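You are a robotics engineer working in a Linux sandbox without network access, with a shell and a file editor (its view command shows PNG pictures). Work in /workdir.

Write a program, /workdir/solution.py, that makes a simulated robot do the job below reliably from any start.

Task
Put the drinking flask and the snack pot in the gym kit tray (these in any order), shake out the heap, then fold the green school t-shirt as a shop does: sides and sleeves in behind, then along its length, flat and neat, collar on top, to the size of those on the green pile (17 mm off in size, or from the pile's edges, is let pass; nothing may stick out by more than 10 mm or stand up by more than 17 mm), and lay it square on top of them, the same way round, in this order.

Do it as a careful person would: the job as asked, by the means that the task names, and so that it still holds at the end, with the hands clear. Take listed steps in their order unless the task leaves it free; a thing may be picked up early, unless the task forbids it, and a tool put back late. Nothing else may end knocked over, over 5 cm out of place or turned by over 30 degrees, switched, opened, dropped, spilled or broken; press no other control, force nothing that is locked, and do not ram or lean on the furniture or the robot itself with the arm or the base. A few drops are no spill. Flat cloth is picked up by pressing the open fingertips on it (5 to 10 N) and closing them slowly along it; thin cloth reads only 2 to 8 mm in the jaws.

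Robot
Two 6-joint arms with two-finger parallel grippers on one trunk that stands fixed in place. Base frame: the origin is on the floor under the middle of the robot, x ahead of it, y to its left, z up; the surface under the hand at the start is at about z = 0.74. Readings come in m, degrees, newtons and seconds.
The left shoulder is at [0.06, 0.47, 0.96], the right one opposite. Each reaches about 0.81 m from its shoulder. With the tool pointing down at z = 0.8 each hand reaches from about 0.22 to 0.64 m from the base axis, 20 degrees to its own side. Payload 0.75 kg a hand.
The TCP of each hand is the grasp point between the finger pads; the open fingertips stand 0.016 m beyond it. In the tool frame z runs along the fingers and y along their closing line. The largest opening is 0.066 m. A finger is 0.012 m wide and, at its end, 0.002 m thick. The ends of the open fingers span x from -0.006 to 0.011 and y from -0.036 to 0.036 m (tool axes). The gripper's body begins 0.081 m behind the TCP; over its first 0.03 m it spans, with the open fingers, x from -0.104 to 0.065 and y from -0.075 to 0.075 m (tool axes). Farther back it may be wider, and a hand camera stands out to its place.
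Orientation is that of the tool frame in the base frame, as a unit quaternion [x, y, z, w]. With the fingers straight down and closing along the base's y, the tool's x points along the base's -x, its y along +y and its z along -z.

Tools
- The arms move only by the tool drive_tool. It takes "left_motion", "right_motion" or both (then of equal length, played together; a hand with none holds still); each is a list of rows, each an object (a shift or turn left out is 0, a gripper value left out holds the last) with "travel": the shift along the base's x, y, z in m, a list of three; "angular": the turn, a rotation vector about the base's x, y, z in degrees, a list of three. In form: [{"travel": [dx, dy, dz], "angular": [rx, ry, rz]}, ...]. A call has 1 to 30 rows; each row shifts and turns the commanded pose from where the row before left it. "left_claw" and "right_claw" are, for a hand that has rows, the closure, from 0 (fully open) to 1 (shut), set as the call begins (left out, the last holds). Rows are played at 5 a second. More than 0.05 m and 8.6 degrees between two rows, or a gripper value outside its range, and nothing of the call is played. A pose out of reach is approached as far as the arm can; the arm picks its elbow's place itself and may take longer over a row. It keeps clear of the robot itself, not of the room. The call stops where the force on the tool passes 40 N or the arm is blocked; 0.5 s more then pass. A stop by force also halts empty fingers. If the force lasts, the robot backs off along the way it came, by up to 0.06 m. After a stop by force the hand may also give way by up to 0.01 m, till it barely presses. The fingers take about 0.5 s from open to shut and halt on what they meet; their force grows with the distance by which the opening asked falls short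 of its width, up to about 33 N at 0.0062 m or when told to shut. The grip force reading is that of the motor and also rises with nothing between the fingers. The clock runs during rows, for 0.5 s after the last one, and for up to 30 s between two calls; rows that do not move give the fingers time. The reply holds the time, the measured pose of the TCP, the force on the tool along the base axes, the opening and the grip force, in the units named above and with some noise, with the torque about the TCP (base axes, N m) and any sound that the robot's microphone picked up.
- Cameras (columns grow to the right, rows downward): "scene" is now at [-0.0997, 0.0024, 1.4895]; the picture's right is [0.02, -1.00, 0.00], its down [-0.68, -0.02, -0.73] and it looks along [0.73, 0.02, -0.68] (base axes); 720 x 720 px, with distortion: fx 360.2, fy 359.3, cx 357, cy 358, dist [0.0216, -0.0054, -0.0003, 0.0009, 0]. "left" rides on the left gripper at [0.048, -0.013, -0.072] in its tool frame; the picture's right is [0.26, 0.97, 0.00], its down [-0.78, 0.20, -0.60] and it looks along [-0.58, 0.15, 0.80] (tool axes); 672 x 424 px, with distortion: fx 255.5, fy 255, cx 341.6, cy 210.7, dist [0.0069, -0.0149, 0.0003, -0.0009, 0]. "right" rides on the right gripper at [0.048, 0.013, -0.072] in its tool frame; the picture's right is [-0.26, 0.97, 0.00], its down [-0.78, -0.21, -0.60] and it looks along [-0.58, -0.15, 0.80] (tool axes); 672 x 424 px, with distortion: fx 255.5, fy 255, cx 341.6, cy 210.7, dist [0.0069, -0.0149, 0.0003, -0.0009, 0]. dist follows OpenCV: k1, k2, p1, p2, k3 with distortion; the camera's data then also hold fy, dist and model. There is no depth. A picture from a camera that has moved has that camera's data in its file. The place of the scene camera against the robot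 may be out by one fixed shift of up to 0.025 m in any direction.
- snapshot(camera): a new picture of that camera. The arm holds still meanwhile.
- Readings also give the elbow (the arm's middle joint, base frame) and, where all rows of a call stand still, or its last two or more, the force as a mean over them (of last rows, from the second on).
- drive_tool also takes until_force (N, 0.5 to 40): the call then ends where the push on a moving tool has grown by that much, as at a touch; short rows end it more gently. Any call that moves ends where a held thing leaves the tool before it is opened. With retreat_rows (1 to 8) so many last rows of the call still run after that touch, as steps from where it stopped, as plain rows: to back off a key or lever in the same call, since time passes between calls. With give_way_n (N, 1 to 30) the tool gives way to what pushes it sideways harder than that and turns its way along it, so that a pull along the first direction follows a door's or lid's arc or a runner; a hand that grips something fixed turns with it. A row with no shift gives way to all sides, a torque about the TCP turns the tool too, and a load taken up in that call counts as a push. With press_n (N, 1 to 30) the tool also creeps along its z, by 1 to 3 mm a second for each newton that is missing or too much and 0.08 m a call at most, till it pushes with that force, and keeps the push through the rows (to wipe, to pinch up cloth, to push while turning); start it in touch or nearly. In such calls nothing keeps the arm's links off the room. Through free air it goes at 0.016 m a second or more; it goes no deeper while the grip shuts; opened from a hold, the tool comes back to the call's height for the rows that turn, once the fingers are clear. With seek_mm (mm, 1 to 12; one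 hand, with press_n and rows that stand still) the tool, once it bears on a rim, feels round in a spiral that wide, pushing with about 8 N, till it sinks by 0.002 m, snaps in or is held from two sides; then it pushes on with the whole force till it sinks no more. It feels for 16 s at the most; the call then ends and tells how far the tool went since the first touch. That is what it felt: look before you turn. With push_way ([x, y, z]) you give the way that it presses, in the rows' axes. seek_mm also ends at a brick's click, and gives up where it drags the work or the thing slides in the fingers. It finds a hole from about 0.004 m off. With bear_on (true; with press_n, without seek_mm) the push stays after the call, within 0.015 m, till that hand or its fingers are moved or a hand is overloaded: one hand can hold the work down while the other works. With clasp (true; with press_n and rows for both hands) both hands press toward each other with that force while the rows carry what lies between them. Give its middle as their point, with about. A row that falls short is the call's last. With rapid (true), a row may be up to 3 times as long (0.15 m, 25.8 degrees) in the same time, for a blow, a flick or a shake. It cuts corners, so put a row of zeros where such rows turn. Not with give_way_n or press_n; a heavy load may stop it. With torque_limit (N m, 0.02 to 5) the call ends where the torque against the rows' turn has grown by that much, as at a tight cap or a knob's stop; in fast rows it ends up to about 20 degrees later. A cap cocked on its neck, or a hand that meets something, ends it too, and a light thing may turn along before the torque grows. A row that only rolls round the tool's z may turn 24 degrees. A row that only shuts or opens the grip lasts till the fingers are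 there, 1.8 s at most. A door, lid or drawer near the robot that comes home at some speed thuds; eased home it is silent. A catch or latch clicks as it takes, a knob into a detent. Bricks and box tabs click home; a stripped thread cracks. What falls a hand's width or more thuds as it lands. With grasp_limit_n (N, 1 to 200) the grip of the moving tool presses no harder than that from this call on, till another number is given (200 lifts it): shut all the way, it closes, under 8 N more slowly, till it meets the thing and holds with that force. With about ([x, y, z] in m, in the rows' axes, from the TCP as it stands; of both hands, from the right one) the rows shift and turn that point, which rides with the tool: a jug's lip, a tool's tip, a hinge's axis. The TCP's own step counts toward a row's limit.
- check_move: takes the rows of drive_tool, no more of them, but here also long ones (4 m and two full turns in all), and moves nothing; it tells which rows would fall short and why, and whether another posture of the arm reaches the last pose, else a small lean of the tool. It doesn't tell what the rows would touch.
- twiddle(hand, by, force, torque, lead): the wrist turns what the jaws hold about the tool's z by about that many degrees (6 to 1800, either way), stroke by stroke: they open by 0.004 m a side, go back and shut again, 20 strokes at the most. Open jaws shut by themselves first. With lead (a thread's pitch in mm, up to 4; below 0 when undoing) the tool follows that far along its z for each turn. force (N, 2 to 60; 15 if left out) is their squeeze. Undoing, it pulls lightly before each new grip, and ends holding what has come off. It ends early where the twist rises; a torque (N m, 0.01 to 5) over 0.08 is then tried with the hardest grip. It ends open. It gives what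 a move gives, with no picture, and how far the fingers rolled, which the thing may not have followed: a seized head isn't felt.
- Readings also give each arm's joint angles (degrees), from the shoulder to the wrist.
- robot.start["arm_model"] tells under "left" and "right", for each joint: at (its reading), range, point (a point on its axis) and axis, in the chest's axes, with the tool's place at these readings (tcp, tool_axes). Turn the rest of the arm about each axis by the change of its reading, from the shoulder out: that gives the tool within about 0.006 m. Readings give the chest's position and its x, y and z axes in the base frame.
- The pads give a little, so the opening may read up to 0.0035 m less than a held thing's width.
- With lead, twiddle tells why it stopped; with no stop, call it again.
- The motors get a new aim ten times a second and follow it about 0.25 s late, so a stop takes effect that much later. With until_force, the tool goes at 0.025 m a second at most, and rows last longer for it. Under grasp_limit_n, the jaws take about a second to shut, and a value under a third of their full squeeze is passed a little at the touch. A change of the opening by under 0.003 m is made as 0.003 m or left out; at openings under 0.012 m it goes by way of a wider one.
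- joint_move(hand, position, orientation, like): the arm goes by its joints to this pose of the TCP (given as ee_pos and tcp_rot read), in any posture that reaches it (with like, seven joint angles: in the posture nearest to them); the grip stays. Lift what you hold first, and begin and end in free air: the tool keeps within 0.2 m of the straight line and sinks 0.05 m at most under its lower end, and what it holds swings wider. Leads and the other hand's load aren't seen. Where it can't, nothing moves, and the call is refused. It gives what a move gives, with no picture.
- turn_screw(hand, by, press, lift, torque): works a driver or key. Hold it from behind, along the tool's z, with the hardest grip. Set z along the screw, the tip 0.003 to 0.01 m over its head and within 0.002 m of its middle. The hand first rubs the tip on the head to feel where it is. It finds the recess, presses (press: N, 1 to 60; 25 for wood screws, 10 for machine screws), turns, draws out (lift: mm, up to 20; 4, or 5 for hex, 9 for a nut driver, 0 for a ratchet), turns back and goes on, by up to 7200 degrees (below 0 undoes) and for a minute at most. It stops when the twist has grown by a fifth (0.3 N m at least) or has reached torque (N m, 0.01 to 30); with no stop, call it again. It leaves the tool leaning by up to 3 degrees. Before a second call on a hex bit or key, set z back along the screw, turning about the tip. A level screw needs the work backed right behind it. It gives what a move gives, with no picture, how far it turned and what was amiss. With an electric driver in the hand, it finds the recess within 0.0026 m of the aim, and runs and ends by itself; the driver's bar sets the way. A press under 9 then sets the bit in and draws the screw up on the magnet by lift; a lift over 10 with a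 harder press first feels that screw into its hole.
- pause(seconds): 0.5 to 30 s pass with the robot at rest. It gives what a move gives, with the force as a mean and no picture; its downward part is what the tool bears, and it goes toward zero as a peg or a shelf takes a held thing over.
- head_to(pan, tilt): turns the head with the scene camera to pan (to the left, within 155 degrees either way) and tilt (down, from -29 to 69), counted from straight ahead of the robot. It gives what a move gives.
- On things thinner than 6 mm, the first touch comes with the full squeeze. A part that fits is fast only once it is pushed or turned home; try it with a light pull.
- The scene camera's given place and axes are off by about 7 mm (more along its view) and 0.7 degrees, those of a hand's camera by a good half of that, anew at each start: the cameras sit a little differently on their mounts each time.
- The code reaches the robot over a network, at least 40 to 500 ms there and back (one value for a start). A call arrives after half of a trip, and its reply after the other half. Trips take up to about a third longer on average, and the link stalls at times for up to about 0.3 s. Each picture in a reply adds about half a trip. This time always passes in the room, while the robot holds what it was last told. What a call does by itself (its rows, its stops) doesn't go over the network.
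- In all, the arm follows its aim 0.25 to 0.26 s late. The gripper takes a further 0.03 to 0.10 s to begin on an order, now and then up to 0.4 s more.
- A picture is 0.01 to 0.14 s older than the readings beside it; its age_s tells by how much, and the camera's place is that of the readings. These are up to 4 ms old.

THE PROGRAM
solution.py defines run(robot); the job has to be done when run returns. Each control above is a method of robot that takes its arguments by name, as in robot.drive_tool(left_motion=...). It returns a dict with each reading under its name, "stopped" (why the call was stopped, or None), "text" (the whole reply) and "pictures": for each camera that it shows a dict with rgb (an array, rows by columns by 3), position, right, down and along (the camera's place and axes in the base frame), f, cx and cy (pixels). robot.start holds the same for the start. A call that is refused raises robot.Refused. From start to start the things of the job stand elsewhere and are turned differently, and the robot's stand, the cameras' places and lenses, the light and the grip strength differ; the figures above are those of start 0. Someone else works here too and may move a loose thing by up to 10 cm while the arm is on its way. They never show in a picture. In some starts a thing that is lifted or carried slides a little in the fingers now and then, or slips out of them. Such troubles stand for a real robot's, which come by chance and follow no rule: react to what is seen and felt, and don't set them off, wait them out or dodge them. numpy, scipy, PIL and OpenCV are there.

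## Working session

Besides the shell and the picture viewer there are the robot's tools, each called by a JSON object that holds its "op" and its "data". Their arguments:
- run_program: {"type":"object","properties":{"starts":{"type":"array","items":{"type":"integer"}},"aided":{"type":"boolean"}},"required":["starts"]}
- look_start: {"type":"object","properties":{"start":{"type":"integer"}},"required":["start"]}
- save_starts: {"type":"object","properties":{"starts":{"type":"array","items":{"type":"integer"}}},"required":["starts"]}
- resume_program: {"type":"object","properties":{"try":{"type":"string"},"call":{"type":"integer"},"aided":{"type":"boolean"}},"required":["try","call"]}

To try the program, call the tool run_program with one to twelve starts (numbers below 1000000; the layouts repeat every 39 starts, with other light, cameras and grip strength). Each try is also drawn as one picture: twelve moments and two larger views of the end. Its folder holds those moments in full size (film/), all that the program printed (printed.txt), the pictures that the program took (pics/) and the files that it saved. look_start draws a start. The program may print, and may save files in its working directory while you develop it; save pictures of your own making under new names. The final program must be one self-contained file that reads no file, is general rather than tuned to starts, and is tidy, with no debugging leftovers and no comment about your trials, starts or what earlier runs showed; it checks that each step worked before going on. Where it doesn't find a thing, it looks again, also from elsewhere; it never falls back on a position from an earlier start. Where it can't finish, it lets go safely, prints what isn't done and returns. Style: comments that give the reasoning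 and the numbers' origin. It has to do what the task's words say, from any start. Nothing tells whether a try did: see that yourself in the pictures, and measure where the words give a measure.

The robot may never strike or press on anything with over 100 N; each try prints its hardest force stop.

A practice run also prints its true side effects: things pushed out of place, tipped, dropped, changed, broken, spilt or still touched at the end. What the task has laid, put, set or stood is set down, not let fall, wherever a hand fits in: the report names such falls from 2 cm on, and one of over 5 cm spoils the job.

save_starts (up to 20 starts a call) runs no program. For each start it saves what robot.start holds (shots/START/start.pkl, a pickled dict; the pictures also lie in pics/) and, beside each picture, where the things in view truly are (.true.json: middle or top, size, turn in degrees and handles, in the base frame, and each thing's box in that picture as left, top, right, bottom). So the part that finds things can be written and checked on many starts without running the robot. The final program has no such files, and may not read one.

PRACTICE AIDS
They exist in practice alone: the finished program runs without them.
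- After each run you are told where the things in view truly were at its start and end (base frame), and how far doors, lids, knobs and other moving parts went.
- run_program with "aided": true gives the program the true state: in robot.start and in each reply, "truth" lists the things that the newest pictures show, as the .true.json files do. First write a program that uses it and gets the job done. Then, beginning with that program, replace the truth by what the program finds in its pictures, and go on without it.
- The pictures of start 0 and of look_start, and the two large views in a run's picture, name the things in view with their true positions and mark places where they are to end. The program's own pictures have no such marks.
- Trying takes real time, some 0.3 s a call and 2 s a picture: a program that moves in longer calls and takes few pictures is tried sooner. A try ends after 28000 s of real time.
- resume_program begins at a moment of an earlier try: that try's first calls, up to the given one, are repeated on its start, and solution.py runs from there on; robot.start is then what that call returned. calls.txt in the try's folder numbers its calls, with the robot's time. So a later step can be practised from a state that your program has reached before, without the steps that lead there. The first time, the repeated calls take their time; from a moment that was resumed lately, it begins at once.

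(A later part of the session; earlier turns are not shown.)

```bash
cd /workdir/dev; ls -la; wc -l *.py; cat motion.py
```

```text
total 124
drwxr-xr-x 2 agent agent 4096 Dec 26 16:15 .
drwxr-xr-x 7 agent agent 4096 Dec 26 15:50 ..
-rw-r--r-- 1 agent agent 3956 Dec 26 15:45 bench.py
-rwxr-xr-x 1 agent agent  180 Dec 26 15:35 build.sh
-rw-r--r-- 1 agent agent 1321 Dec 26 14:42 cam.py
-rw-r--r-- 1 agent agent 5283 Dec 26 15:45 camera.py
-rw-r--r-- 1 agent agent 3144 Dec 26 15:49 cloth.py
-rw-r--r-- 1 agent agent 2361 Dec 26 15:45 debug.py
-rw-r--r-- 1 agent agent  942 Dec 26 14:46 e2.py
-rw-r--r-- 1 agent agent 1339 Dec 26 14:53 e3.py
-rw-r--r-- 1 agent agent  941 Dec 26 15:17 e4.py
-rw-r--r-- 1 agent agent  157 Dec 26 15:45 e5.py
-rw-r--r-- 1 agent agent 3130 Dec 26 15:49 e6.py
-rw-r--r-- 1 agent agent 1320 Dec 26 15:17 fake.py
-rw-r--r-- 1 agent agent 5551 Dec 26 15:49 handle.py
-rwxr-xr-x 1 agent agent  198 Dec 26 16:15 lg.sh
-rw-r--r-- 1 agent agent 7485 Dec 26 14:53 lib0.py
-rw-r--r-- 1 agent agent  426 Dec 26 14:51 mont.py
-rw-r--r-- 1 agent agent 8269 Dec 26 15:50 motion.py
-rw-r--r-- 1 agent agent 5168 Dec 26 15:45 stow.py
-rw-r--r-- 1 agent agent 1580 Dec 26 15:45 t_cal.py
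-rw-r--r-- 1 agent agent 1979 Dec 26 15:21 t_col.py
-rw-r--r-- 1 agent agent 1713 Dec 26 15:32 t_th.py
-rw-r--r-- 1 agent agent 5899 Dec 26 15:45 things.py
   76 bench.py
   23 cam.py
   97 camera.py
   60 cloth.py
   44 debug.py
   24 e2.py
   30 e3.py
   15 e4.py
    5 e5.py
   54 e6.py
   24 fake.py
  111 handle.py
  141 lib0.py
    9 mont.py
  194 motion.py
  104 stow.py
   25 t_cal.py
   29 t_col.py
   22 t_th.py
  106 things.py
 1193 total
import math

import cv2
import numpy as np
from scipy import ndimage, optimize
from scipy.spatial.transform import Rotation

# ----------------------------------------------------------------------------------------------
# The arms
# ----------------------------------------------------------------------------------------------
HANDS = ("left", "right")
SIDE = {"left": 1.0, "right": -1.0}
SHOULDER = {hand: np.array([0.06, 0.47 * SIDE[hand], 0.96]) for hand in HANDS}
UPPER_ARM, FOREARM, WRIST_TO_TCP = 0.3059, 0.300, 0.200     # link lengths from arm_model
TCP_TO_TIP = 0.016
TABLE = 0.74
UP = np.array([0.0, 0.0, 1.0])
FINGERS_DOWN = Rotation.from_quat([0, 1, 0, 0])


class Trouble(Exception):
    """A step went wrong in a way that its caller has to deal with."""


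def unit(v):
    return np.asarray(v, float) / max(np.linalg.norm(v), 1e-9)


def way(degrees):
    return np.array([math.cos(math.radians(degrees)), math.sin(math.radians(degrees))])


def bearing(v):
    return math.degrees(math.atan2(v[1], v[0]))


def wrap(degrees, period=360.0):
    return (degrees + period / 2) % period - period / 2


def at(xy, height):
    """The point so high above the table."""
    return np.array([xy[0], xy[1], TABLE + height])


def leaning(lean, towards):
    """The turn that swings hanging fingers by `lean` degrees towards that bearing."""
    return Rotation.from_rotvec([*(way(towards - 90) * lean), 0], degrees=True)


def tool(yaw=0.0, lean=0.0, towards=None):
    """Fingers down, closing across the bearing `yaw`, then leant (by default towards `yaw`)."""
    return (leaning(lean, yaw if towards is None else towards)
            * Rotation.from_euler("z", yaw, degrees=True) * FINGERS_DOWN)


def outwards(hand, point):
    return bearing(np.asarray(point)[:2] - SHOULDER[hand][:2])


def reachable(hand, tip, turn):
    """Inverse kinematics, keeping off the joints' ends and the two singular postures."""
    axes = turn.as_matrix()
    wrist = tip - axes[:, 2] * (WRIST_TO_TCP + TCP_TO_TIP) - SHOULDER[hand]
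    span = np.linalg.norm(wrist)
    # Close to full stretch (0.606 m) the joints' friction reads as tens of newtons at the tool.
    if not 0.2 < span < 0.588:
        return False
    rise = math.atan2(math.hypot(wrist[0], wrist[1]), wrist[2])
    upper = rise - math.acos((UPPER_ARM ** 2 + span ** 2 - FOREARM ** 2) / (2 * UPPER_ARM * span))
    fore = rise + math.acos((FOREARM ** 2 + span ** 2 - UPPER_ARM ** 2) / (2 * FOREARM * span))
    forearm = Rotation.from_euler("ZY", [math.atan2(wrist[1], wrist[0]), fore])
    local = forearm.inv() * turn
    if local.apply(UP)[2] > math.cos(math.radians(14)):
        return False
    roll, pitch, spin = local.as_euler("ZYZ", degrees=True)
    # The upper arm stands 11.3 degrees ahead of the shoulder's reading, which ends at 70.
    return math.degrees(upper) - 11.3 < 68 and pitch < 122 and abs(roll) < 130 and abs(spin) < 168


def within_reach(hand, tip, turn):
    """`turn`, leant from or to the shoulder by as little as lets the arm get there; else None."""
    towards = outwards(hand, tip)
    for lean in sorted(range(-40, 111, 5), key=abs):
        if reachable(hand, tip, leaning(lean, towards) * turn):
            short = lean - 5 * np.sign(lean)
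            while abs(lean - short) > 0.3:
                middle = (short + lean) / 2
                if reachable(hand, tip, leaning(middle, towards) * turn):
                    lean = middle
                else:
                    short = middle
            return leaning(lean, towards) * turn
    return None


def blend(first, second, share):
    return Rotation.from_rotvec((second * first.inv()).as_rotvec() * share) * first


class Arms:
    """Moves the fingertips through way points. A way point is (tip, turn); None keeps either."""

    def __init__(self, robot):
        self.robot = robot
        self.reply = robot.start if "left_ee_pos" in robot.start else robot.pause(seconds=0.5)
        self.aim, self.wish = {}, {}
        self.offset = {hand: np.zeros(3) for hand in HANDS}     # from the readings to the truth
        for hand in HANDS:
            self.take_over(hand)

    def take_over(self, hand):
        """After a stop the robot's commanded pose is the measured one."""
        self.aim[hand] = (self.tip(hand), self.turn(hand))
        self.wish[hand] = self.turn(hand)

    def turn(self, hand):
        return Rotation.from_quat(self.reply[hand + "_tcp_rot"])

    def tip(self, hand):
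        return self.reply[hand + "_ee_pos"] + self.offset[hand] + self.turn(hand).apply(UP) * TCP_TO_TIP

    def opening(self, hand):
        return self.reply[hand + "_width"]

    def plan(self, paths, speed, rows, rapid):
        """The poses of all rows, five a second; the hands pass their way points together."""
        factor = 3 if rapid else 1
        longest, widest = min(speed * 0.2, 0.046 * factor), 8.4 * factor
        poses = {hand: [self.aim[hand]] for hand in paths}
        wish = {hand: self.wish[hand] for hand in paths}
        for leg in range(max(map(len, paths.values()))):
            ends = {}
            for hand, path in paths.items():
                tip, turn = path[leg] if leg < len(path) else (None, None)
                ends[hand] = (poses[hand][-1][0] if tip is None else np.asarray(tip, float),
                              wish[hand] if turn is None else turn)
            count = max(rows[leg] if leg < len(rows) else 1, *(
                math.ceil(np.linalg.norm(ends[hand][0] - poses[hand][-1][0]) / longest - 1e-6)
                for hand in paths))
            while True:
                steps = {hand: self.leg(hand, poses[hand][-1][0], wish[hand], *ends[hand], count)
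                         for hand in paths}
                sharpest = max(math.degrees((b[1] * a[1].inv()).magnitude()) for hand in paths
                               for a, b in zip([poses[hand][-1]] + steps[hand], steps[hand]))
                if sharpest <= widest:
                    break
                count = math.ceil(count * min(sharpest / widest, 30) + 0.01)
                if count > 120:
                    raise Trouble("no smooth way for the wrist")
            for hand in paths:
                poses[hand] += steps[hand]
                wish[hand] = ends[hand][1]
        return poses, wish

    def leg(self, hand, tip, turn, end_tip, end_turn, count):
        steps = []
        for share in np.arange(1, count + 1) / count:
            point = tip + (end_tip - tip) * share
            pose = within_reach(hand, point, blend(turn, end_turn, share))
            if pose is None:
                raise Trouble(f"the {hand} hand cannot reach {np.round(point, 3)}")
            steps.append((point, pose))
        return steps

    def move(self, paths, speed=0.23, rows=(), claw=None, **options):
        """Plays the paths ({hand: way points}); `rows` are the least rows for each leg.
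        Returns why the robot stopped short, or None."""
        poses, wish = self.plan(paths, speed, rows, options.get("rapid", False))
        motions = {}
        for hand in paths:
            tcp = [tip - turn.apply(UP) * TCP_TO_TIP for tip, turn in poses[hand]]
            turns = [turn for _, turn in poses[hand]]
            motions[hand] = [
                {"travel": (tcp[i + 1] - tcp[i]).tolist(),
                 "angular": (turns[i + 1] * turns[i].inv()).as_rotvec(degrees=True).tolist()}
                for i in range(len(tcp) - 1)]
            closure = claw.get(hand) if isinstance(claw, dict) else claw
            if closure is not None:
                options[hand + "_claw"] = closure
        for first in range(0, len(motions[hand]), 30):
            self.reply = self.robot.drive_tool(
                **{hand + "_motion": motions[hand][first:first + 30] for hand in paths}, **options)
            stop = self.reply["stopped"] or ("out of reach" if "out of reach" in self.reply["text"] else None)
            if stop:
                for hand in paths:
                    self.take_over(hand)
                return stop
        for hand in paths:
            self.aim[hand], self.wish[hand] = poses[hand][-1], wish[hand]
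        return None

    def picture(self, camera):
        return self.robot.snapshot(camera=camera)["pictures"][camera]
```

```bash
cd /workdir/dev; cat camera.py things.py
```

```text
# ----------------------------------------------------------------------------------------------
# The cameras
# ----------------------------------------------------------------------------------------------
class View:
    """A picture with its camera. `fix` corrects the camera's place (m) and its aim (rad)."""

    def __init__(self, picture, fix=(0.0,) * 6):
        self.picture = picture
        self.rgb = picture["rgb"]
        self.place = np.array(picture["position"], float) + fix[:3]
        given = Rotation.from_matrix(np.array([picture[key] for key in ("right", "down", "along")]).T)
        self.axes = (Rotation.from_rotvec(fix[3:]) * given).as_matrix()
        self.focal = np.array([picture["f"], picture.get("fy", picture["f"])])
        self.centre = np.array([picture["cx"], picture["cy"]])
        self.dist = np.array(picture.get("dist", np.zeros(5)), float)

    def pixel(self, points):
        local = (np.asarray(points, float) - self.place) @ self.axes
        depth = np.maximum(local[..., 2], 1e-3)
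        x, y = local[..., 0] / depth, local[..., 1] / depth
        k1, k2, p1, p2, k3 = self.dist
        square = np.minimum(x * x + y * y, 3.0)     # the lens model holds inside the picture only
        radial = 1 + square * (k1 + square * (k2 + square * k3))
        return np.stack([x * radial + 2 * p1 * x * y + p2 * (square + 2 * x * x),
                         y * radial + 2 * p2 * x * y + p1 * (square + 2 * y * y)], -1) * self.focal + self.centre

    def ray(self, pixels):
        flat = ((np.asarray(pixels, float) - self.centre) / self.focal).reshape(-1, 1, 2)
        flat = cv2.undistortPoints(flat, np.eye(3), self.dist).reshape(-1, 2)
        return (np.c_[flat, np.ones(len(flat))] @ self.axes.T).reshape(*np.shape(pixels)[:-1], 3)

    def on_plane(self, pixels, height):
        """x and y of what these pixels show, if it is so high above the table."""
        rays = self.ray(pixels)
        return self.place[:2] + rays[..., :2] * (TABLE + height - self.place[2]) / rays[..., 2:]

    def sample(self, image, points):
        pixels = self.pixel(points).astype(np.float32)
        return cv2.remap(image, pixels[..., 0], pixels[..., 1], cv2.INTER_LINEAR)


def finger_fit(view, tip, turn, opening, side, shifts):
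    """How well one open finger, a dark wedge against the table, fits at each shift in the picture."""
    def darkness(along, beyond):
        along, beyond = np.broadcast_arrays(np.atleast_1d(along), beyond)
        points = tip + turn.apply(np.c_[np.full(along.size, FINGER_EDGE), side * (opening / 2 + beyond), along])
        spots = view.pixel(points)[None] + shifts[:, None]
        return ndimage.map_coordinates(dark, [spots[..., 1], spots[..., 0]], order=1).mean(1)

    grey = cv2.cvtColor(view.rgb, cv2.COLOR_RGB2GRAY).astype(np.float32)
    column, row = np.round(view.pixel(tip)).astype(int)
    bright = np.percentile(grey[max(row - 30, 0):row + 30, max(column - 40, 0):column + 40], 70)
    dark = np.clip((0.85 - grey / bright) / 0.65, 0, 1)
    back = np.linspace(0.002, 0.022, 6)
    beside = darkness(-back[:4], -0.006) + darkness(-back[:3], 0.010 + 0.6 * back[:3])
    return darkness(-back, 0.001 + 0.2 * back) - beside / 3 - darkness(0.005, np.array([-0.002, 0.001, 0.004])) / 2


FINGER_EDGE = 0.006     # tool x of the finger's edge that faces the head: half its width


def square(reach, step):
    steps = np.arange(-reach, reach + step / 2, step)
    return np.stack(np.meshgrid(steps, steps), -1).reshape(-1, 2)


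def see_fingertips(shots):
    """For each shot (hand, view, tip, turn, opening) that shows both fingers: the hand, the point
    between their ends and its pixel. All are off by about the same shift, that of the camera."""
    shifts = square(30, 1.0)                        # 25 mm, 7 mm and 0.7 degrees, with room to spare
    fits = [ndimage.maximum_filter(finger_fit(*shot[1:], side, shifts).reshape(61, 61), 5)
            for shot in shots for side in (1, -1)]
    shifts = shifts[np.argmax(ndimage.gaussian_filter(sum(fits), 1))] + square(5, 0.25)
    found = []
    for hand, view, tip, turn, opening in shots:
        fits = np.array([finger_fit(view, tip, turn, opening, side, shifts) for side in (1, -1)])
        if fits.max(1).min() > 0.35:
            point = tip + turn.apply((FINGER_EDGE, 0, 0))
            found.append((hand, point, view.pixel(point) + shifts[fits.argmax(1)].mean(0)))
    return found


def fit_camera(picture, sightings):
    """The correction of the head camera, and of each arm's readings, that puts the fingertips where
    they were seen. Also gives by how many pixels each sighting is missed."""
    hands, points, pixels = (np.array(part) for part in zip(*sightings))
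    likely = np.array([0.016] * 3 + [math.radians(0.7)] * 3 + [0.004] * 4)

    def misses(fix):
        offsets = np.where((hands == "left")[:, None], [*fix[6:8], 0], [*fix[8:], 0])
        return View(picture, fix[:6]).pixel(points + offsets) - pixels

    fix = optimize.least_squares(lambda fix: np.r_[misses(fix).ravel(), fix / likely * 0.7], np.zeros(10),
                                 x_scale=likely, loss="soft_l1", f_scale=1.5).x
    return fix[:6], {"left": np.r_[fix[6:8], 0], "right": np.r_[fix[8:], 0]}, np.linalg.norm(misses(fix), axis=1)


# ----------------------------------------------------------------------------------------------
# Finding the solid things
# ----------------------------------------------------------------------------------------------
TABLE_X, TABLE_Y = (0.215, 0.90), (-0.45, 0.52)      # the part of the table top that the head sees
BOARD = 0.006                                           # the board that all but the heap stand on
POT_LONG, POT_WIDE, POT_TALL = 0.064, 0.050, 0.033
FLASK_WIDE, FLASK_TALL, FLASK_BLUE = 0.043, 0.103, 0.068   # blue up to its white cap
TRAY_LONG, TRAY_WIDE, TRAY_TALL, TRAY_FLOOR = 0.150, 0.130, 0.030, 0.004
PILE_LONG, PILE_WIDE, PILE_TALL = 0.214, 0.176, 0.042


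def ramp(values, low, high):
    return np.clip((values - low) / (high - low), 0, 1)


def colours(view, balance):
    """Hue (degrees), saturation and brightness, after the table's grey has been made neutral."""
    rgb = cv2.GaussianBlur(view.rgb.astype(np.float32), (0, 0), 0.6) * np.float32(balance.mean() / balance)
    return np.moveaxis(cv2.cvtColor(rgb + 3, cv2.COLOR_RGB2HSV), -1, 0)


def table_grey(view):
    """The median colour of the pale, bare table."""
    x, y = np.meshgrid(np.linspace(0.25, 0.85, 40), np.linspace(-0.12, 0.48, 40))
    rgb = view.sample(view.rgb, np.stack([x, y, np.full_like(x, TABLE)], -1)).reshape(-1, 3).astype(float)
    bare = rgb.min(1) > np.maximum(0.7 * rgb.max(1), 50)
    return np.median(rgb[bare] if bare.any() else rgb, axis=0)


def likeness(view, balance, hues, least_saturation, least_chroma):
    """From 0 to 1, how well each pixel fits this colour."""
    hue, saturation, brightness = colours(view, balance)
    hue = hue - 10 * ramp(brightness, 220, 255)     # overexposed, the warm colours turn yellower
    off = np.abs(wrap(hue - sum(hues) / 2)) - (hues[1] - hues[0]) / 2
    return (ramp(-off, -4, 4) * ramp(saturation, least_saturation - 0.08, least_saturation + 0.08)
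            * ramp(saturation * brightness, least_chroma * 0.8, least_chroma * 1.2)).astype(np.float32)


# Hues, least saturation and least chroma, each about halfway between the thing and the board.
BLUE, ORANGE, YELLOW = ((198, 250), 0.42, 15), ((-5, 25), 0.25, 66), ((28, 70), 0.25, 70)
GREEN = ((105, 180), 0.25, 3)


def box(long, wide, low, high, radius=0.0):
    return np.array([[*(np.sign(way(angle)) * (long / 2 - radius, wide / 2 - radius) + way(angle) * radius), z]
                     for angle in range(15, 360, 30) for z in (low, high)])


def placed(shape, pose):
    """The points of a shape at the pose (x, y, yaw in degrees), standing on the board."""
    return Rotation.from_euler("z", pose[2], degrees=True).apply(shape) + at(pose, BOARD)


ROUND = np.array([way(angle) * FLASK_WIDE / 2 for angle in range(0, 360, 20)])
SHAPES = {
    "pot": (ORANGE, box(POT_LONG, POT_WIDE, POT_TALL - 0.006, POT_TALL)),
    "flask": (BLUE, np.array([[*rim, z] for rim in ROUND for z in (0, FLASK_BLUE)])),
    "lying flask": (BLUE, np.array([[x, rim[0], rim[1] + FLASK_WIDE / 2] for rim in ROUND
                                    for x in (-FLASK_BLUE / 2, FLASK_BLUE / 2)])),
    "tray": (YELLOW, box(TRAY_LONG, TRAY_WIDE, 0, TRAY_TALL, 0.015)),
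    "pile": (GREEN, np.array([[x, y * side, z] for side in (1, -1) for z in (0.012, PILE_TALL - 0.002)
                              for x, y in ((0.102, 0.05), (0.085, 0.088), (-0.092, 0.084), (-0.105, 0.04))])),
}


def outline_fit(view, like, shape, pose, margin):
    """The colour's step across the shape's outline, `margin` pixels to either side, from 0 to 1."""
    hull = cv2.convexHull(view.pixel(placed(shape, pose)).astype(np.float32))[:, 0].astype(float)
    edges = np.roll(hull, -1, 0) - hull
    lengths = np.linalg.norm(edges, axis=1) + 1e-9
    normals = np.c_[edges[:, 1], -edges[:, 0]] / lengths[:, None]
    spots = hull[:, None] + edges[:, None] * ((np.arange(16) + 0.5) / 16)[:, None]
    offsets = np.array([-1, -0.5, 0.5, 1])
    points = spots + normals[:, None] * offsets[:, None, None, None] * margin
    seen = ndimage.map_coordinates(like, [points[..., 1], points[..., 0]], order=1).mean(2)
    return -np.sign(offsets) @ seen @ lengths / lengths.sum() / 2


def locate(view, balance, name, near, within):
    """The best pose (x, y, yaw) of the named thing around `near`, and how well it fits."""
    colour, shape = SHAPES[name]
    like = likeness(view, balance, *colour)
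    cell = 0.004
    x, y = np.meshgrid(np.arange(*TABLE_X, cell), np.arange(*TABLE_Y, cell), indexing="ij")
    plan = view.sample(like, np.stack([x, y, np.full_like(x, TABLE + BOARD + shape[:, 2].mean())], -1))
    # Patches of the thing's size that are full of its colour, with little of it around.
    size = max(int(np.ptp(shape[:, 1]) / cell), 3)
    fill = ndimage.uniform_filter(plan, size) - 0.5 * ndimage.uniform_filter(plan, 2 * size)
    fill[np.hypot(x - near[0], y - near[1]) > within] = -1
    peaks = np.argwhere(fill == ndimage.maximum_filter(fill, size // 2))
    spots = [(x[i, j], y[i, j]) for i, j in sorted(peaks, key=lambda peak: -fill[tuple(peak)])[:3]]
    per_metre = view.focal[0] / np.linalg.norm(at(spots[0], 0) - view.place)
    yaws = (0,) if name == "flask" else range(-75, 91, 15)
    poses = [np.array([spot[0] + ahead, spot[1], yaw])
             for spot in spots for yaw in yaws for ahead in (-0.012, 0, 0.012)]
    for margin in (0.012, 0.004):
        def misfit(pose):
            return -outline_fit(view, like, shape, pose, margin * per_metre)
        fits = [optimize.minimize(misfit, pose, method="Nelder-Mead", options={
            "initial_simplex": np.vstack([pose, pose + np.diag([margin / 2, margin / 2, 4])]),
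            "xatol": 0.05, "fatol": 3e-4, "maxfev": 120}) for pose in sorted(poses, key=misfit)[:4]]
        poses = [fit.x for fit in fits]
    best = min(fits, key=lambda fit: fit.fun)
    return np.array([*best.x[:2], wrap(best.x[2], 180)]), -best.fun
```

```bash
cd /workdir/dev; cat bench.py stow.py cloth.py
```

```text
# ----------------------------------------------------------------------------------------------
# The robot at its table
# ----------------------------------------------------------------------------------------------
PARK = {"left": at((0.33, 0.40), 0.22), "right": at((0.33, -0.42), 0.22)}   # hides nothing from the head
BOARD_SIDE = ((0.52, -0.28), 0.28)      # where the right hand can work: middle and radius
FOUND = 0.35                            # least outline fit; things in full view reach 0.5 to 0.9


class Bench(Arms):
    """The arms together with the head camera, which is calibrated on their own fingertips."""

    def __init__(self, robot):
        super().__init__(robot)
        self.fix, self.balance = np.zeros(6), np.ones(3)

    def look(self):
        return View(self.picture("scene"), self.fix)

    def lag(self, hand):
        """How far the soft arm rests from its command."""
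        return self.tip(hand) - self.aim[hand][0]

    def go(self, paths, **options):
        """A move that has to arrive."""
        stop = self.move(paths, **options)
        if stop:
            raise Trouble(f"a move was stopped: {stop}")

    def park(self, hands=HANDS):
        """Straight up off whatever is below, then aside."""
        self.go({hand: [(at(self.aim[hand][0], max(self.aim[hand][0][2] - TABLE, 0.14)), None),
                        (PARK[hand], tool())] for hand in hands}, claw=0)

    def settle(self, tips):
        """Sends the hands on by what their soft joints have left undone."""
        missing = {hand: tip - self.tip(hand) for hand, tip in tips.items()}
        if max(map(np.linalg.norm, missing.values())) > 0.003:
            self.go({hand: [(self.aim[hand][0] + np.clip(missing[hand], -0.025, 0.025), None)] for hand in tips})

    def calibrate(self):
        """The head camera's data are out by up to 5 cm on the table. The fingertips, held just over
        its bare parts, near and far, tie the picture to the arms."""
        self.reply = self.robot.head_to(pan=0, tilt=45)
        stations = [{"left": (0.29, 0.37), "right": (0.28, -0.10)}, {"left": (0.56, 0.38), "right": (0.47, -0.12)}]
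        facing = tool(0, -15)       # leant towards the head, the fingers are seen at full length
        shots = []
        for aside in (0, 0.02, -0.02):
            for station in stations:
                self.go({hand: [(at(self.aim[hand][0], max(self.aim[hand][0][2] - TABLE, 0.15)), None),
                                (at(np.add(xy, (-abs(aside), aside)), 0.15), facing),
                                (at(np.add(xy, (-abs(aside), aside)), 0.02), None)]
                         for hand, xy in station.items()}, claw=0)
                picture = self.picture("scene")
                shots += [(hand, View(picture), self.tip(hand), self.turn(hand), self.opening(hand)) for hand in HANDS]
            sightings = see_fingertips(shots)
            if len(sightings) >= 4:
                fix, offset, misses = fit_camera(picture, sightings)
                if np.sum(misses < 2) >= 4:
                    self.fix, self.offset, self.balance = fix, offset, table_grey(View(picture, fix))
                    for hand in HANDS:
                        self.aim[hand] = (self.aim[hand][0] + offset[hand], self.aim[hand][1])
                    return
        raise Trouble("the head camera does not find the fingertips")

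    def find(self, name, view=None, near=BOARD_SIDE):
        """The pose of a solid thing. If it isn't seen, the arms make way and it is looked for again."""
        for attempt in range(3):
            pose, fit = locate(view or self.look(), self.balance, name, *near)
            if fit > FOUND:
                return pose
            self.go({hand: [(self.aim[hand][0] + UP * 0.06, None), (PARK[hand] + UP * 0.08 * attempt, None)]
                     for hand in HANDS})
            view, near = None, BOARD_SIDE
        raise Trouble(f"the {name} is not to be seen")


# ----------------------------------------------------------------------------------------------
# The flask and the pot go in the tray
# ----------------------------------------------------------------------------------------------
# For each thing: its width in the jaws, the height of the grip, and its place in the tray
# (ahead, left). Staggered, the two leave room for the open fingers.
STOWED = {"pot": (POT_WIDE, 0.024, (-0.026, 0.006)), "flask": (FLASK_WIDE, 0.052, (0.034, -0.024))}
STOW_LEAN = 22          # lifts the far side of the gripper's body over the flask
OVER_ALL = 0.15         # fingertips this high clear the flask and hide nothing below from the head
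CARRY = 0.045           # clears the tray's wall, and is less than a harmful fall
RISING_LAG = 0.017      # a rising arm comes to rest about this much below its command


def turned(offset, yaw):
    return offset[0] * way(yaw) + offset[1] * way(yaw + 90)


def in_tray(pose, tray):
    ahead, left = turned(pose[:2] - tray[:2], -tray[2])
    return abs(ahead) < TRAY_LONG / 2 - 0.008 and abs(left) < TRAY_WIDE / 2 - 0.008


def stow(bench, names=("pot", "flask"), hand="right"):
    """Ends only when both are seen in the tray, with the hand away."""
    for attempt in range(8):
        bench.park()
        view = bench.look()
        tray = bench.find("tray", view)
        poses = {name: bench.find(name, view) for name in names}
        left_out = [name for name in names if not in_tray(poses[name], tray)]
        if not left_out:
            return
        for name in left_out:
            tray = take(bench, hand, name, poses[name])
            if tray is not None:
                set_down(bench, hand, name, tray)
            back = bench.tip(hand) - bench.turn(hand).apply(UP) * 0.08
            bench.go({hand: [(back, None), (at(back, OVER_ALL + RISING_LAG), None)]}, claw=None if tray is not None else 0)
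            if tray is None:
                break
    raise Trouble("the flask and the pot are not both in the tray")


def take(bench, hand, name, pose):
    """Grips the thing and returns the tray's pose, or None. Both are looked for once more from
    above the thing, as someone may have moved them."""
    width, grip_height, _ = STOWED[name]
    for attempt in range(4):
        yaw = outwards(hand, pose) if name == "flask" else pose[2]
        turn = within_reach(hand, at(pose, 0.06), tool(yaw, STOW_LEAN))
        if turn is None:
            raise Trouble(f"the {name} is out of reach")
        along = turn.apply(UP)
        tip = at(pose, BOARD + grip_height) + along * TCP_TO_TIP
        above = tip + along * (TABLE + OVER_ALL - tip[2]) / along[2]
        bench.go({hand: [(above, turn)]}, claw=0)
        view = bench.look()
        before, pose, tray = pose, bench.find(name, view), bench.find("tray", view)
        if (np.linalg.norm(pose[:2] - before[:2]) < 0.012 and np.allclose(bench.aim[hand][0], above)
                and (name == "flask" or abs(wrap(pose[2] - yaw, 180)) < 10)):
            break
    else:
        return None
    tip[:2] += pose[:2] - before[:2]
    # Sideways the lag is much the same below as here; a sinking arm also falls short of reaching out.
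    lead = -bench.lag(hand) * (1, 1, 0) + np.r_[way(outwards(hand, tip)) * 0.003, 0]
    bench.go({hand: [(tip + lead - along * 0.07, None), (tip + lead, None)]}, speed=0.15)
    if bench.tip(hand)[2] > tip[2] + 0.014:         # a finger has landed on it
        return None
    bench.settle({hand: tip})
    bench.go({hand: [(None, None)]}, claw=1)
    return tray if abs(bench.opening(hand) - width) < 0.007 else None


def set_down(bench, hand, name, tray):
    """Carries the held thing low over the wall and stands it in its place."""
    width, _, place = STOWED[name]
    gripped = bench.tip(hand)
    if bench.move({hand: [(gripped + UP * (CARRY + RISING_LAG), None)]}, speed=0.12):
        return
    high = gripped[2] + CARRY - bench.lag(hand)[2]
    for attempt in range(3):
        turn = bench.aim[hand][1]
        if name == "pot":
            turn = Rotation.from_euler("z", tray[2] - bearing(turn.apply((0, 1, 0))) + 90, degrees=True) * turn
        spot = tray[:2] + turned(place, tray[2]) + turn.apply(UP)[:2] * TCP_TO_TIP
        if bench.move({hand: [(np.r_[bench.aim[hand][0][:2], high], None), (np.r_[spot, high], turn)]}, speed=0.12):
            return
        # The hand hides much of the tray now, so only a clear sight of it elsewhere counts.
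        seen, fit = locate(bench.look(), bench.balance, "tray", tray, 0.13)
        if fit < FOUND or np.linalg.norm(seen[:2] - tray[:2]) < 0.012:
            break
        tray = seen
    floor = np.r_[spot, gripped[2] + TRAY_FLOOR - 0.003] - bench.lag(hand) * (1, 1, 0)
    for attempt in range(3):
        # The arm lags as it sinks, so it is sent on by what is missing, till the floor stops it.
        if bench.move({hand: [(floor, None)]}, speed=0.08):
            return
        missing = bench.tip(hand)[2] - gripped[2] - TRAY_FLOOR
        if missing < 0.003:
            break
        floor = floor - UP * min(missing, 0.006)
    bench.go({hand: [(None, None)]}, claw=1 - (width + 0.013) / 0.066)


# ----------------------------------------------------------------------------------------------
# Seeing the shirt
# ----------------------------------------------------------------------------------------------
CELL = 0.002
PLAN = np.stack(np.meshgrid(np.arange(0.19, 0.93, CELL), np.arange(-0.46, 0.52, CELL), indexing="ij"), -1)


def from_plan(cells):
    return PLAN[0, 0] + np.asarray(cells, float) * CELL


def to_plan(points):
    return (np.asarray(points, float) - PLAN[0, 0]) / CELL


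class Cloth:
    """The shirt as the head sees it, drawn from straight above as if it were `height` thick."""

    def __init__(self, view, balance, pile, height=0.005):
        ground = np.dstack([PLAN, np.full(PLAN.shape[:2], TABLE + height)])
        green = likeness(view, balance, *GREEN)
        if pile is not None:
            hull = cv2.convexHull(view.pixel(placed(box(PILE_LONG + 0.02, PILE_WIDE + 0.02, 0, PILE_TALL), pile))
                                  .astype(np.int32))
            cv2.fillConvexPoly(green, hull, 0)
        self.green = view.sample(green, ground)
        self.rgb = view.sample(view.rgb, ground)
        parts, count = ndimage.label(ndimage.binary_closing(self.green > 0.5, iterations=2))
        sizes = np.bincount(parts.ravel(), minlength=2)[1:]
        self.mask = ndimage.binary_fill_holes(parts == 1 + np.argmax(sizes))
        self.area = self.mask.sum() * CELL ** 2
        if self.area < 0.008:
            raise Trouble("the shirt is not to be seen")
        self.points = PLAN[self.mask]
        self.middle = self.points.mean(0)
        yellow = view.sample(likeness(view, balance, (40, 80), 0.3, 45), ground)
        self.sun = PLAN[(yellow > 0.5) & self.mask]
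        outline = max(cv2.findContours(self.mask.astype(np.uint8), cv2.RETR_EXTERNAL, cv2.CHAIN_APPROX_NONE)[0], key=len)
        outline = ndimage.gaussian_filter1d(from_plan(outline[:, 0, ::-1]), 1.5, axis=0, mode="wrap")
        run = np.r_[0, np.cumsum(np.linalg.norm(np.diff(outline, axis=0), axis=1))]
        self.outline = np.stack([np.interp(np.arange(0, run[-1], CELL), run, part) for part in outline.T], -1)

    def inwards(self, point, radius=0.04):
        """From a point of the outline into the cloth."""
        return unit(self.points[np.linalg.norm(self.points - point, axis=1) < radius].mean(0) - point)

    def corners(self, radius=0.04):
        """The outline's points where the cloth fills under 140 degrees of a circle round them."""
        disc = cv2.getStructuringElement(cv2.MORPH_ELLIPSE, (2 * round(radius / CELL) + 1,) * 2).astype(np.float32)
        filled = cv2.filter2D(self.mask.astype(np.float32), -1, disc / disc.sum())
        angles = 360 * ndimage.map_coordinates(filled, to_plan(self.outline).T, order=1)
        sharpest = (angles == ndimage.minimum_filter1d(angles, 31, mode="wrap")) & (angles < 140)
        return self.outline[sharpest], angles[sharpest]

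    def grip_at(self, corner, inset=0.018):
        """Where to pinch this corner, and the bearing that the fingers close across."""
        inwards = self.inwards(corner)
        return corner + inwards * inset, bearing(inwards)
```

```bash
cd /workdir/dev; cat handle.py e6.py debug.py lg.sh build.sh
```

```text
# ----------------------------------------------------------------------------------------------
# Handling cloth
# ----------------------------------------------------------------------------------------------
HOVER = 0.035
HANGING = 0.50          # the fingertips' height at which the spread shirt hangs clear of the table
NEAR_EDGE = 0.25        # nearer than this the gripper's body would meet the robot's own platform


def pinch_turn(hand, xy, yaw):
    """The tool's turn for a pinch: both fingertips level, closing as nearly across `yaw` as the
    reach allows. None if it is out of reach."""
    out = outwards(hand, xy)
    yaw = out + wrap(yaw - out, 180)
    for steepest in (25, 48):
        for share in np.linspace(0, 1, 7):
            for lean in range(0, steepest + 1, 3):
                turn = tool(yaw + (out - yaw) * share, lean)
                if all(reachable(hand, at(xy, height), turn) for height in (-0.015, 0.02)):
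                    return turn
    return None


def yaw_of(turn):
    return bearing(turn.apply((0, 1, 0))) - 90


def pinch(bench, grips, opening=0.042, floor=0.0):
    """Presses the open fingertips on the cloth and shuts them. grips: {hand: (xy, yaw)}.
    Returns the hands that hold cloth."""
    turns = {hand: pinch_turn(hand, *grip) for hand, grip in grips.items()}
    if None in turns.values():
        raise Trouble("the cloth is out of reach")
    spots = {hand: at(grip[0], floor) for hand, grip in grips.items()}
    bench.go({hand: [(spots[hand] + UP * 0.11, turns[hand]), (spots[hand] + UP * HOVER, None)] for hand in grips},
             claw=1 - opening / 0.066)
    # The arm gives 1.2 N a millimetre, so a command 6 mm beyond the touch presses with about 7 N.
    bench.go({hand: [(spots[hand] - UP * 0.004 - bench.lag(hand), None)] for hand in grips}, speed=0.1)
    bench.go({hand: [(bench.aim[hand][0] + UP * 1e-4, None)] for hand in grips}, rows=[3], claw=1)
    return [hand for hand in grips if bench.opening(hand) > 0.0008]


def aloft(hand, xy, height, yaw):
    """A way point whose tool leans outwards the more the higher and farther it is, which keeps the
    wrist bent by some 35 degrees and the elbow well short of straight."""
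    lean = 115 * height + 120 * max(np.linalg.norm(xy - SHOULDER[hand][:2]) - 0.52, 0)
    return at(xy, height), tool(yaw, lean, outwards(hand, xy))


def shake(bench, hands, times=2):
    return bench.move({hand: [(bench.aim[hand][0] - UP * 0.1, None), (None, None),
                              (bench.aim[hand][0], None), (None, None)] * times for hand in hands},
                      speed=0.7, rapid=True)


def let_go(bench, hands):
    bench.go({hand: [(bench.aim[hand][0] + UP * 1e-4, None)] for hand in hands}, rows=[1], claw=0.45)
    bench.park(hands)


def draw_out(bench, hand="left"):
    """Lifts the shirt by one point, shakes it and draws it across the table. What trails is the
    point farthest from the grip, so a corner of the hem or the end of a sleeve."""
    start, end = np.array([0.45, -0.04]), np.array([0.32, 0.42])
    roll = yaw_of(bench.aim[hand][1]) - outwards(hand, bench.aim[hand][0])

    def over(share, height):
        xy = start + (end - start) * share
        return aloft(hand, xy, height, outwards(hand, xy) + roll)

    return (bench.move({hand: [(bench.aim[hand][0] + UP * 0.08, None), over(0.25, 0.56)]})
            or shake(bench, [hand])
            or bench.move({hand: [over(0, 0.54), over(0.08, 0.42), over(0.55, 0.17), over(1, 0.025)]}))


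def spread(bench, width=None, lead=0.0):
    """Lifts the shirt by two points, shakes it, flings it forward and draws it in over the table.
    The hands end `width` apart, or as far as the cloth lets them; the left one `lead` nearer."""
    span = bench.aim["left"][0][:2] - bench.aim["right"][0][:2]
    yaws = {hand: yaw_of(bench.aim[hand][1]) + 90 - bearing(span) for hand in HANDS}
    yaws = {hand: np.clip(wrap(yaw + SIDE[hand] * 40), -110, 110) - SIDE[hand] * 40 for hand, yaw in yaws.items()}

    def both(x, height, wide, aside=0.0):
        middle = max(wide / 2 - 0.13, 0.06) + aside
        return {hand: aloft(hand, (x + abs(lead) / 2 - SIDE[hand] * lead / 2, middle + SIDE[hand] * wide / 2),
                            height, yaws[hand]) for hand in HANDS}

    def paths(*stations):
        return {hand: [station[hand] for station in stations] for hand in HANDS}

    wide = width or np.linalg.norm(span)
    off = {hand: (bench.aim[hand][0] + UP * 0.08, None) for hand in HANDS}
    stop = bench.move(paths(off, both(0.42, HANGING, wide, 0.03)))
    while width is None and not stop and wide < 0.56:
        before = bench.tip("left")[1] - bench.tip("right")[1]
        stop = bench.move(paths(both(0.42, HANGING, wide + 0.04, 0.03)), rows=[2])
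        gained = bench.tip("left")[1] - bench.tip("right")[1] - before
        log('gained',round(gained,4),'now',round(before+gained,3))
        wide += 0.04
        if gained < 0.025:
            wide = before + gained - 0.015
            stop = stop or bench.move(paths(both(0.42, HANGING, wide, 0.03)))
            break
    stop = stop or shake(bench, HANDS)
    bench.look()
    stop = stop or bench.move(paths(both(0.60 - abs(lead) / 2, 0.46, wide, 0.03), both(0.56 - abs(lead) / 2, 0.33, wide, 0.03),
                                    both(0.48 - abs(lead) / 2, 0.17, wide, 0.02), both(0.38, 0.08, wide, 0.01),
                                    both(NEAR_EDGE, 0.02, wide)),
                              speed=0.7, rows=[2, 2, 2, 3, 4], rapid=True)
    return stop
def gap(a0,a1,b0,b1):
    t=np.linspace(0,1,25)[:,None]
    return np.linalg.norm((a0+(a1-a0)*t)[:,None]-(b0+(b1-b0)*t)[None],axis=2).min()
def share_out(a,b):
    best=None
    for l,r in ((a,b),(b,a)):
        tl,tr=pinch_turn('left',*l),pinch_turn('right',*r)
        if tl is None or tr is None: continue
        if gap(SHOULDER['left'][:2],l[0],SHOULDER['right'][:2],r[0])<0.17: continue
        cost=max(np.linalg.norm(l[0]-SHOULDER['left'][:2]),np.linalg.norm(r[0]-SHOULDER['right'][:2]))
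        if best is None or cost<best[0]: best=(cost,{'left':l,'right':r})
@guarded
def run(robot):
    b=Bench(robot)
    b.calibrate(); log('fix',np.round(b.fix*1000,1),{h:np.round(b.offset[h]*1000,1) for h in HANDS})
    pickle.dump((b.fix,b.offset,b.balance),open('cal.pkl','wb'))
    try: stow(b)
    except Trouble as e: log('STOW FAILED',e); print('stow failed'); b.park()
    v=b.look(); pile=b.find('pile',v,((.38,-.31),.13))
    def see(h=0.005): return Cloth(b.look(),b.balance,pile,h)
    c=Cloth(v,b.balance,pile,0.012)
    C,A=c.corners(0.03); C=np.array([p for p in C if c.inwards(p)[0]>-0.6 and pinch_turn('left',*c.grip_at(p))])
    if not len(C): C=c.outline[[np.argmax(c.outline[:,1])]]
    tip=C[np.argmax(np.linalg.norm(C-c.middle,axis=1))]
    for k in range(3):
        log('ONE',np.round(tip,3))
        if pinch(b,{'left':c.grip_at(tip)}): draw_out(b)
        c=see(); here=b.tip('left')[:2]
        tip=c.outline[np.argmax(np.linalg.norm(c.outline-here,axis=1))]; L=np.linalg.norm(tip-here); log('strip',round(L,3))
        if L>0.43 and b.opening('left')>0.0008: break
        let_go(b,['left'])
    if not pinch(b,{'right':c.grip_at(tip)}): log('MISS')
    for k in range(3):
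        log('TWO',k,spread(b))
        ends=[b.tip(h)[:2] for h in HANDS]; let_go(b,HANDS); c=see()
        if k==2: break
        C,A=c.corners(); log('corners',np.round(C,3).tolist(),np.round(A))
        far=sorted([p for p in C if p[0]>0.40],key=lambda p:-p[0])
        near=[min(C,key=lambda p:np.linalg.norm(p-e)) for e in ends]
        pairs=[]
        if len(far)>1 and k>0:
            l,r=max(far,key=lambda p:p[0]+p[1]),max(far,key=lambda p:p[0]-p[1])
            if np.linalg.norm(l-r)>0.28: pairs.append((l,r))
        for f in far: pairs+=[(f,e) for e in sorted(near,key=lambda e:np.linalg.norm(e-f))]
        pairs.append(near)
        G=next(g for g in (share_out(c.grip_at(p),c.grip_at(q)) for p,q in pairs) if g)
        log('PAIR',{h:np.round(g[0],3) for h,g in G.items()})
        got=pinch(b,G)
        if len(got)<2:
            log('MISS',got); pinch(b,{h:(g[0]+way(g[1])*0.01,g[1]) for h,g in G.items() if h not in got},0.066)
    for p,t in ((at((.25,-.1),0),tool(0)),(at((.23,-.1),0),tool(0)),(at((.21,-.1),0),tool(0)),(at((.25,-.1),0),tool(0,20)),(at((.25,-.1),0),tool(0,35)),(at((.27,-.31),.05),tool(0,30)),(at((.27,-.31),.05),tool(0,50))):
        a=b.aim['right']; d=(p-t.apply(UP)*.016)-(a[0]-a[1].apply(UP)*.016)
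        r=robot.check_move(right_motion=[dict(travel=d.tolist(),angular=(t*a[1].inv()).as_rotvec(degrees=True).tolist())]); log(np.round(p,2),r['text'][:300])

# ---- development only
import os, time, pickle, sys
START=int(os.getcwd().split('start')[-1].split('_')[0]) if 'start' in os.path.basename(os.getcwd()) else 0
_T0=time.time(); _LOG=open('log.txt','a') if 'runs' in os.getcwd() else sys.stdout
TRUTH=[None]; PICS=[]
def log(*a):
    print(*a,file=_LOG,flush=True)
def truth(name='green school t-shirt'):
    t=[x for x in (TRUTH[0] or []) if x['name']==name]
    return t[0] if t else None
_move=Arms.move; _pic=Arms.picture; _NCALL=[0]
def _lmove(s,paths,*a,**k):
    stop=_move(s,paths,*a,**k); r=s.reply
    o='[%4.0f|%5.1f] %s'%(time.time()-_T0,r['clock'],(sys._getframe(2) if sys._getframe(1).f_code.co_name=='go' else sys._getframe(1)).f_code.co_name[:12].ljust(12))
    for h in paths:
        z=s.turn(h).apply(UP)
        o+=' %s %s e=%s l=%.0f F=%s w=%.1f'%(h[0].upper(),np.round(s.tip(h),3),np.round((s.tip(h)-s.aim[h][0])*1000).astype(int),np.degrees(np.arccos(-z[2])),np.round(r[h+'_contact_force']).astype(int),r[h+'_width']*1000)
    ex=[l for l in r['text'].split('\n') if not l.startswith(('left_','right_','clock','chest','head','left joints allow','right joints allow','stops so far'))]
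    log(o,*ex)
    return stop
def _lpic(s,camera):
    r=s.robot.snapshot(camera=camera); TRUTH[0]=r.get('truth') or TRUTH[0]; t=truth()
    f=sorted(x for x in os.listdir('pics') if x.endswith(camera+'.png'))
    f=f[-1] if f else '?'
    log('  pic',f,*((t['own_corners'],t.get('neck'),'open',t['lies_open'],'top',t['top_z']) if t and camera=='scene' else ()))
    PICS.append(dict(file=f,reply={k:v for k,v in s.reply.items() if k not in('pictures','truth')},truth=TRUTH[0],aim={h:(s.aim[h][0],s.aim[h][1].as_quat()) for h in HANDS}))
    pickle.dump(PICS,open('pics.pkl','wb'))
    return r['pictures'][camera]
Arms.move=_lmove; Arms.picture=_lpic

_locate=locate
def locate(view,balance,name,near,within):
    p,q=_locate(view,balance,name,near,within)
    N={'pot':'snack pot','flask':'drinking flask','tray':'gym kit tray','pile':'folded green t-shirt'}
    t=truth(N.get(name))
    log('  locate',name,np.round(p,3),'q=%.2f'%q,*(('err',np.round((p[:2]-t['centre'][:2])*1000)) if t else ()))
    return p,q
def guarded(f):
    def run(robot):
        try: f(robot)
        except Exception as e:
            import traceback; log(traceback.format_exc()); print('ERR',repr(e)[:100])
    return run
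#!/bin/sh
# lg.sh run start from to
sed -n "/$3/,/$4/p" /workdir/runs/$1_start$2/log.txt | grep -v "^  pic" | sed 's/^\[ *[0-9]*|/[/; s/  */ /g; s/\[ /[/g; s/ \]/]/g; s/0\././g' | cut -c1-${5:-130}
#!/bin/sh
# usage: build.sh part part ...
cd /workdir; : > solution.py
for p in "$@"; do cat dev/$p.py >> solution.py; done
python3 -m py_compile solution.py && rm -rf __pycache__
```

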